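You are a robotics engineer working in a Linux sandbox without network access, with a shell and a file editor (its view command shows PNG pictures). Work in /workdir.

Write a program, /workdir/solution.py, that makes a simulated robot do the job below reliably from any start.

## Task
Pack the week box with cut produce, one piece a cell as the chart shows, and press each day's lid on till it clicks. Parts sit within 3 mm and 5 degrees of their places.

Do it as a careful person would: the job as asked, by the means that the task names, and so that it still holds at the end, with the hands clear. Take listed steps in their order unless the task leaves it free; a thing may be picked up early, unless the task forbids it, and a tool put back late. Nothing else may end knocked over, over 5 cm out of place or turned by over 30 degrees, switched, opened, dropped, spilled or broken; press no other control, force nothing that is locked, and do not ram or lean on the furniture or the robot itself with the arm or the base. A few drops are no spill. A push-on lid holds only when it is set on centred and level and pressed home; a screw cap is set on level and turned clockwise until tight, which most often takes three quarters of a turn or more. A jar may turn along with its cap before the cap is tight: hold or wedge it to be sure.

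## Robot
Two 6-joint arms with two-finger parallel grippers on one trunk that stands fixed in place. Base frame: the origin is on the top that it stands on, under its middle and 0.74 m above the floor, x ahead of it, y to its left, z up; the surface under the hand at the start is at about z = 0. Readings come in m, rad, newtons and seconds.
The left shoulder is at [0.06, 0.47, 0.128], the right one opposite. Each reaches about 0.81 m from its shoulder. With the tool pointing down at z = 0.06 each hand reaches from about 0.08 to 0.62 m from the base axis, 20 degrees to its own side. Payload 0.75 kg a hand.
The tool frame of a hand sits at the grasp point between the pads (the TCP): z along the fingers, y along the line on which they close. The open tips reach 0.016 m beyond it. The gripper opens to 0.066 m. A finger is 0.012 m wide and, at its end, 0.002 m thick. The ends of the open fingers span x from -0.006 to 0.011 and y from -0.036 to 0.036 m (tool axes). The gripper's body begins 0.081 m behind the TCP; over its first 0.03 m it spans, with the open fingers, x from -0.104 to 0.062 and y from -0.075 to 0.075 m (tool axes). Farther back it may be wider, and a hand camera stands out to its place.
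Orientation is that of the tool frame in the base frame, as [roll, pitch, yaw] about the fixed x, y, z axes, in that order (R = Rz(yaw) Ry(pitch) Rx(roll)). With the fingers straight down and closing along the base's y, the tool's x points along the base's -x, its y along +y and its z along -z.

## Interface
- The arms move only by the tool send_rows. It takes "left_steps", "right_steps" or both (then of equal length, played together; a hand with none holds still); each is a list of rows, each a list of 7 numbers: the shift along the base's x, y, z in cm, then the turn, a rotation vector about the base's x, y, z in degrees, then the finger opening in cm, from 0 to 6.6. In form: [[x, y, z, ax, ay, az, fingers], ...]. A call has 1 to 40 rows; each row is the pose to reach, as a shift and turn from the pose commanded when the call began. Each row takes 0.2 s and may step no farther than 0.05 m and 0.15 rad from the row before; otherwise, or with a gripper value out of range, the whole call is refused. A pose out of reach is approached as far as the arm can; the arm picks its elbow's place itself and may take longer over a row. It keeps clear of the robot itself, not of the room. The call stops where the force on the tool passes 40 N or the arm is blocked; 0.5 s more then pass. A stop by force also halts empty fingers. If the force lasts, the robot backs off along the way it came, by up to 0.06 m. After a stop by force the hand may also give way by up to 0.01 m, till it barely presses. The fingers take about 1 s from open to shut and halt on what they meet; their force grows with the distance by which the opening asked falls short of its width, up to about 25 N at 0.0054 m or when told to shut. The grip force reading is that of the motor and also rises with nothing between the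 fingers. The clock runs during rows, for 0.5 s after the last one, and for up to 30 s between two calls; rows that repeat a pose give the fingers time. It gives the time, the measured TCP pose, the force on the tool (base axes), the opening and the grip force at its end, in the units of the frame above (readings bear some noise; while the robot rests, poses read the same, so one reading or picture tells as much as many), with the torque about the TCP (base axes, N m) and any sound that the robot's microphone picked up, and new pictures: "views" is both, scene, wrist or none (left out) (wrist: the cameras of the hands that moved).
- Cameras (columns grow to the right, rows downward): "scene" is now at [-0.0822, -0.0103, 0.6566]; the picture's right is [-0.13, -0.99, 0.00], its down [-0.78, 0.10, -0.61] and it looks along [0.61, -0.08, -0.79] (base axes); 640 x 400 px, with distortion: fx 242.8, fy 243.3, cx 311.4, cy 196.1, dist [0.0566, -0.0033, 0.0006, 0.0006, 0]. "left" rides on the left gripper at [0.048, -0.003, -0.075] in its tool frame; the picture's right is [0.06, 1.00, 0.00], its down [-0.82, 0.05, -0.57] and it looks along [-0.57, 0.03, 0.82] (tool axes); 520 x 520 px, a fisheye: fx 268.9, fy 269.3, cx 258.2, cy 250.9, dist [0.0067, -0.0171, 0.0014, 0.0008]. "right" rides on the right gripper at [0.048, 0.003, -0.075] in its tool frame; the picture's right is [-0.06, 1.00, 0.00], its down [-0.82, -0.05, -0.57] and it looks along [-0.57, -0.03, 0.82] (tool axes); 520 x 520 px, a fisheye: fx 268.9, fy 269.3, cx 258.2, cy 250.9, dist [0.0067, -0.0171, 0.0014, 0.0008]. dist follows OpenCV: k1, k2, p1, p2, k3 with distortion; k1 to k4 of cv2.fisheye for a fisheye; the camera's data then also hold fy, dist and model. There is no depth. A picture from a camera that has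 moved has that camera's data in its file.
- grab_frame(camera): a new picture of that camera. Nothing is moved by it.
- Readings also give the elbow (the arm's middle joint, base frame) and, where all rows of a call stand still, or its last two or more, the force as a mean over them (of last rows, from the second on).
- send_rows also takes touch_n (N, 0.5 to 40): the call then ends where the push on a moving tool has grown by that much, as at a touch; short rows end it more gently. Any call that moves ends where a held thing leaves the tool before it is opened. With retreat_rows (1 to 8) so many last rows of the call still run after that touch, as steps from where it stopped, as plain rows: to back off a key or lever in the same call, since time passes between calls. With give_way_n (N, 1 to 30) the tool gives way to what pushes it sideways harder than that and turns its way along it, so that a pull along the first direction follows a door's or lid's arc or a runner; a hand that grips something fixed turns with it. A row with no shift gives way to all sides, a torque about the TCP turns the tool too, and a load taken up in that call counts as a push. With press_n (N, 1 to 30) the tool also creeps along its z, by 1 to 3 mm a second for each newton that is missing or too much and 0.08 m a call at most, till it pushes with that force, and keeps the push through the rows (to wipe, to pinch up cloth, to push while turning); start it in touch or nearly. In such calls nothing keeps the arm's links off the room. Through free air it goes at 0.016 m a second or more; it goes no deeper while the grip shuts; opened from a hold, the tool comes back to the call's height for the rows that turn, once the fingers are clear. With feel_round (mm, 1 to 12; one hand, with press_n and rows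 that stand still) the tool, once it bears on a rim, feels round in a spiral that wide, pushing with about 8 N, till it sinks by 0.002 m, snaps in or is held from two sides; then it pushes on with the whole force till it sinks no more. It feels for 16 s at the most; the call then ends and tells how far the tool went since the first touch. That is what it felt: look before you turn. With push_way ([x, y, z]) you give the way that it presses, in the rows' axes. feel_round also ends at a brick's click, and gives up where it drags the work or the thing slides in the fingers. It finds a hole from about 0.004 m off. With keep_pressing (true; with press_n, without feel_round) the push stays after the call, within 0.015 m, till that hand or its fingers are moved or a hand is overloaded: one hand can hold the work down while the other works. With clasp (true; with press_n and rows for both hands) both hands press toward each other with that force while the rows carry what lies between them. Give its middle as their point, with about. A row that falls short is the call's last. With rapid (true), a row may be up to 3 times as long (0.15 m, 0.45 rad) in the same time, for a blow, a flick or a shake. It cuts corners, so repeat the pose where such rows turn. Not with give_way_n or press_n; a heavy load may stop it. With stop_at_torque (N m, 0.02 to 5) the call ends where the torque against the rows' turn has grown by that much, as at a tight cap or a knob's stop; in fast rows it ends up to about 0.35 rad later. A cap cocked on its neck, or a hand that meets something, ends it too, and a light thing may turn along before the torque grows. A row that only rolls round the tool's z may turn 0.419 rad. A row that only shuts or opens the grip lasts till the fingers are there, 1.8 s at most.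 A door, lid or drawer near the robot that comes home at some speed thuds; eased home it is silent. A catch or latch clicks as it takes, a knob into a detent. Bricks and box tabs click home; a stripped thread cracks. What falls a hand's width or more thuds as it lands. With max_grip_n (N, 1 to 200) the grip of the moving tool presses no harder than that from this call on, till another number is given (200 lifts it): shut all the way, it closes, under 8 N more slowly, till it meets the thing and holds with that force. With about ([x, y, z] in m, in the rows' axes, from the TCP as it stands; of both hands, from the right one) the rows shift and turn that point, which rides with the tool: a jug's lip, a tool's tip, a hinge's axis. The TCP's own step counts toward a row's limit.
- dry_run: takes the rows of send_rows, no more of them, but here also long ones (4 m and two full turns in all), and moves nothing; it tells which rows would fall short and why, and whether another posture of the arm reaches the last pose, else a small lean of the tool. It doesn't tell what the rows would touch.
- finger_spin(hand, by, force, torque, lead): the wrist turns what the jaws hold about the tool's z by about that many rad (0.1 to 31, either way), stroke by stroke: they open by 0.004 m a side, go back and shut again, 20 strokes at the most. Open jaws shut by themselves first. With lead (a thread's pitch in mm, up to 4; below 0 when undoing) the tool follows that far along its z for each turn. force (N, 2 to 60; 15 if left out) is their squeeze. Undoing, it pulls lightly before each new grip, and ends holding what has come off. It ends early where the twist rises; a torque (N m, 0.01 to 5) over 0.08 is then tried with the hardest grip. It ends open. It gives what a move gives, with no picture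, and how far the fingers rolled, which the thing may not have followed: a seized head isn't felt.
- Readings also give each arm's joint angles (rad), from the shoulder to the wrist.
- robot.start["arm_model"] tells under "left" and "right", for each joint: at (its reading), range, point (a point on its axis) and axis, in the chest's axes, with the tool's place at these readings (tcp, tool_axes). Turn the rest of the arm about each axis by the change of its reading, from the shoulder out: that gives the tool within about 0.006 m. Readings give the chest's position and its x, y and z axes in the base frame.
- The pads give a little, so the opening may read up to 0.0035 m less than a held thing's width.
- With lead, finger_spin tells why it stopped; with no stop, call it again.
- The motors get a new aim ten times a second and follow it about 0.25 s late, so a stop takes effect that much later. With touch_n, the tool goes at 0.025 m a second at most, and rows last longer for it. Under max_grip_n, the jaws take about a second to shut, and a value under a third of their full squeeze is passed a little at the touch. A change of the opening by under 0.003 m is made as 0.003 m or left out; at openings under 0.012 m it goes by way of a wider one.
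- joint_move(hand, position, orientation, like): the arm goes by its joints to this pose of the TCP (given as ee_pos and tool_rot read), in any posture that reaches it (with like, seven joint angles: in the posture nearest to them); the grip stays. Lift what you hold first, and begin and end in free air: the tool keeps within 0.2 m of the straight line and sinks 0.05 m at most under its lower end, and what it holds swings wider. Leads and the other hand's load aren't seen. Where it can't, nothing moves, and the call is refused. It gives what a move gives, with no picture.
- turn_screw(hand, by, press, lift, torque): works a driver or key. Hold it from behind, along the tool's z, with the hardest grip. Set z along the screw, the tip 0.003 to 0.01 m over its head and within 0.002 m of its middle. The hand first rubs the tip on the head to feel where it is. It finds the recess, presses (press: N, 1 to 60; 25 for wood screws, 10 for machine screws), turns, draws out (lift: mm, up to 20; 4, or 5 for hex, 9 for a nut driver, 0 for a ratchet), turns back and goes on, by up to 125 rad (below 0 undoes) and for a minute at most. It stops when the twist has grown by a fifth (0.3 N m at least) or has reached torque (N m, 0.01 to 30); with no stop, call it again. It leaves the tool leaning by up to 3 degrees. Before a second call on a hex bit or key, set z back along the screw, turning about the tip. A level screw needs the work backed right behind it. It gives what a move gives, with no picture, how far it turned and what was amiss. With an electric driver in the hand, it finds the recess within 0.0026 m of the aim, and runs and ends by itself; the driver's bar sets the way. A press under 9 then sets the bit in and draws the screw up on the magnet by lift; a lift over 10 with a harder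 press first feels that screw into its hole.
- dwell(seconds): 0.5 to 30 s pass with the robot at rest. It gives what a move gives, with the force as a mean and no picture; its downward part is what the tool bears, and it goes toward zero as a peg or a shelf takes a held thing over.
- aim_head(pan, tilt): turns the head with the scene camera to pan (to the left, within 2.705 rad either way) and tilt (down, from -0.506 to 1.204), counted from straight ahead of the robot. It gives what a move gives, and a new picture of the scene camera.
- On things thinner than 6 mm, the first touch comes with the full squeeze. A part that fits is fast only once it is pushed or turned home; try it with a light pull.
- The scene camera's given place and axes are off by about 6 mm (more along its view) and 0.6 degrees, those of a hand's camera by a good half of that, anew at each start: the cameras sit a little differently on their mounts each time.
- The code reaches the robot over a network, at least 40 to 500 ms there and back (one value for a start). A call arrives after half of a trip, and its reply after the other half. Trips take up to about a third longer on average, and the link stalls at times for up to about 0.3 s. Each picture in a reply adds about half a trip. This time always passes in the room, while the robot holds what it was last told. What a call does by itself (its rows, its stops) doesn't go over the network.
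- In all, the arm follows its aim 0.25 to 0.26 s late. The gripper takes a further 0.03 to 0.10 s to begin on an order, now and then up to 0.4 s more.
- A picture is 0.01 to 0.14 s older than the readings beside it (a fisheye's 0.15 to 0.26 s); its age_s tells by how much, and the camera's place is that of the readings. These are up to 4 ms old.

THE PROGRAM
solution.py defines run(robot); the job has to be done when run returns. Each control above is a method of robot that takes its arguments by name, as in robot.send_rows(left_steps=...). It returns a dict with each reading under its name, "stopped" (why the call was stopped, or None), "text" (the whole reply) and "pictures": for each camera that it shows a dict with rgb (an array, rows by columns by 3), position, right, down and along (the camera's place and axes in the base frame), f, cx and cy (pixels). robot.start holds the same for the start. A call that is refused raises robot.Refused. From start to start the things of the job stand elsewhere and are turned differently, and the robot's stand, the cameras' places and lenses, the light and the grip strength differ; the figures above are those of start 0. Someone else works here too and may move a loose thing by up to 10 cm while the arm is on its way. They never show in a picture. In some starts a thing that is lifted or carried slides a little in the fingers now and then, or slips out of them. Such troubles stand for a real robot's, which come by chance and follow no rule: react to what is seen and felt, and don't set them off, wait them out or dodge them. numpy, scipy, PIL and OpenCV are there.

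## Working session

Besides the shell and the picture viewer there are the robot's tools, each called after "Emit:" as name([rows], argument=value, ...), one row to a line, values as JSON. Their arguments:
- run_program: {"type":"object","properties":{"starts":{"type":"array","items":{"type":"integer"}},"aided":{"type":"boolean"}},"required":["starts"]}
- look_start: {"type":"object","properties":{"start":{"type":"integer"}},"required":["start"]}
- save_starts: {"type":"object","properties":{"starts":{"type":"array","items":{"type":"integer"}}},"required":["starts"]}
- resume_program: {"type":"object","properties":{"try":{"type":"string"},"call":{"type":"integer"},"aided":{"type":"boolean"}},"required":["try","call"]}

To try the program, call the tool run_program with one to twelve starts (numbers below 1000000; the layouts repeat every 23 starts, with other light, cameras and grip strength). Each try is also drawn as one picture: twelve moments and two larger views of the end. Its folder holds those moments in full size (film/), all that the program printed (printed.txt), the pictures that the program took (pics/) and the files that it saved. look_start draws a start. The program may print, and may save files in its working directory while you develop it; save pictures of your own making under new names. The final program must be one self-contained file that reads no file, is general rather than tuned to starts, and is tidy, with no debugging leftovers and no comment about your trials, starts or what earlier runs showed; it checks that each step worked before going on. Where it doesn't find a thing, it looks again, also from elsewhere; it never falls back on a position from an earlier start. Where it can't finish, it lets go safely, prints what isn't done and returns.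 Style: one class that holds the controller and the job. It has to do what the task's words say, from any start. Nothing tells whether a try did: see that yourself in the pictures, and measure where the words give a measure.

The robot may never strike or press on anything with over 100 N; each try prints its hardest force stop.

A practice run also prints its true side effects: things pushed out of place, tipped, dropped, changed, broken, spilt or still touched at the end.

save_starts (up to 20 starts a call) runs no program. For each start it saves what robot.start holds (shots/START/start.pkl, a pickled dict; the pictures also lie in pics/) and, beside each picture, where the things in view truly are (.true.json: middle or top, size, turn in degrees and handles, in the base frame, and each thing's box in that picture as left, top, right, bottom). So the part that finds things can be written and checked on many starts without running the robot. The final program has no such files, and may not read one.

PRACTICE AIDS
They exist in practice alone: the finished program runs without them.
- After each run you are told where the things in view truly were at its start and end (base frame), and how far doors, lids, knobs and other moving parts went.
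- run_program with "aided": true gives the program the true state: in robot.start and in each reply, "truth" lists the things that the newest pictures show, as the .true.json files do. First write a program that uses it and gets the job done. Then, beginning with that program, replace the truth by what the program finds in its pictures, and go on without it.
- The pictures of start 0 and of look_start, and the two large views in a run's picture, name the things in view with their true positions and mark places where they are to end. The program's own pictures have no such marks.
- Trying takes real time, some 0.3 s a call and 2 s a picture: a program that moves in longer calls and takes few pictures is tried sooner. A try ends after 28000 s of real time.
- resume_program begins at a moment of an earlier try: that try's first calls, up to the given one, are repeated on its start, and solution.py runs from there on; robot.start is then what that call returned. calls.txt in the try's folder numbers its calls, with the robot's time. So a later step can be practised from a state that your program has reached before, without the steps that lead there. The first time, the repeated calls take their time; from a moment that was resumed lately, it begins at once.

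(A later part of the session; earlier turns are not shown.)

Emit:
run_program(starts=[3], aided=true)

```text
start 3: the program ran to its end; ended at 55 s after 34 calls; force stops 0; side effects: none; picture: runs/013_start3/film.png
truly, at the start (base frame, m): week box middle [0.329, -0.162, 0.03], turned -89.0 degrees; kale floret middle [0.5, 0.261, 0.023], turned -84.0 degrees; cucumber round middle [0.435, 0.26, 0.024], turned -67.0 degrees; apple wedge middle [0.243, 0.256, 0.018], turned -66.0 degrees; carrot stub middle [0.372, 0.256, 0.019], turned -88.0 degrees; apple wedge middle [0.245, 0.183, 0.018], turned -107.0 degrees; pineapple cube middle [0.309, 0.254, 0.025], turned -88.0 degrees; pineapple cube middle [0.31, 0.183, 0.025], turned -65.0 degrees; kale floret middle [0.502, 0.19, 0.023], turned -90.0 degrees; cucumber round middle [0.438, 0.188, 0.024], turned -102.0 degrees; apple wedge middle [0.249, 0.111, 0.018], turned -107.0 degrees; carrot stub middle [0.373, 0.186, 0.019], turned -110.0 degrees; kale floret middle [0.503, 0.116, 0.023], turned -106.0 degrees; cucumber round middle [0.438, 0.115, 0.024], turned -69.0 degrees; pineapple cube middle [0.309, 0.115, 0.025], turned -104.0 degrees; carrot stub middle [0.375, 0.116, 0.019], turned -69.0 degrees
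truly, at the end (base frame, m): week box middle [0.329, -0.162, 0.03], turned -89.0 degrees; kale floret middle [0.5, 0.261, 0.023], turned -84.0 degrees; cucumber round middle [0.435, 0.26, 0.024], turned -67.0 degrees; apple wedge middle [0.243, 0.256, 0.018], turned -66.0 degrees; carrot stub middle [0.372, 0.256, 0.019], turned -88.0 degrees; apple wedge middle [0.245, 0.183, 0.018], turned -107.0 degrees; pineapple cube middle [0.309, 0.254, 0.025], turned -88.0 degrees; pineapple cube middle [0.31, 0.183, 0.025], turned -65.0 degrees; kale floret middle [0.502, 0.19, 0.023], turned -90.0 degrees; cucumber round middle [0.438, 0.188, 0.024], turned -102.0 degrees; apple wedge middle [0.249, 0.111, 0.018], turned -107.0 degrees; carrot stub middle [0.373, 0.186, 0.019], turned -110.0 degrees; kale floret middle [0.503, 0.116, 0.023], turned -106.0 degrees; cucumber round middle [0.438, 0.115, 0.024], turned -69.0 degrees; pineapple cube middle [0.309, 0.115, 0.025], turned -104.0 degrees; carrot stub middle [0.375, 0.116, 0.019], turned -69.0 degrees
False stopped in row 1 (right hand): the force on the tool changed by as much as was asked; the commanded pose now lies on the row's line, as far along as t cmd-meas [ 22.4 -16.   -3.7   0.6   0.    7. ]
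  miss [14.2 -7.  -2.   0.4  1.3  2.6]
False stopped in row 1 (right hand): the force on the tool changed by as much as was asked; the commanded pose now lies on the row's line, as far along as t cmd-meas [-7.5 -8.5 -2.9  0.1  2.7 -5.8]
  miss [ 0.  -4.  -1.   2.9  2.8  4.8]
False stopped in row 1 (right hand): the force on the tool changed by as much as was asked; the commanded pose now lies on the row's line, as far along as t cmd-meas [ -9.2 -25.6  -0.8  -2.4   1.4   4.8]
  miss [ -3.2 -12.    7.2  -3.3  -1.4   0.6]
```

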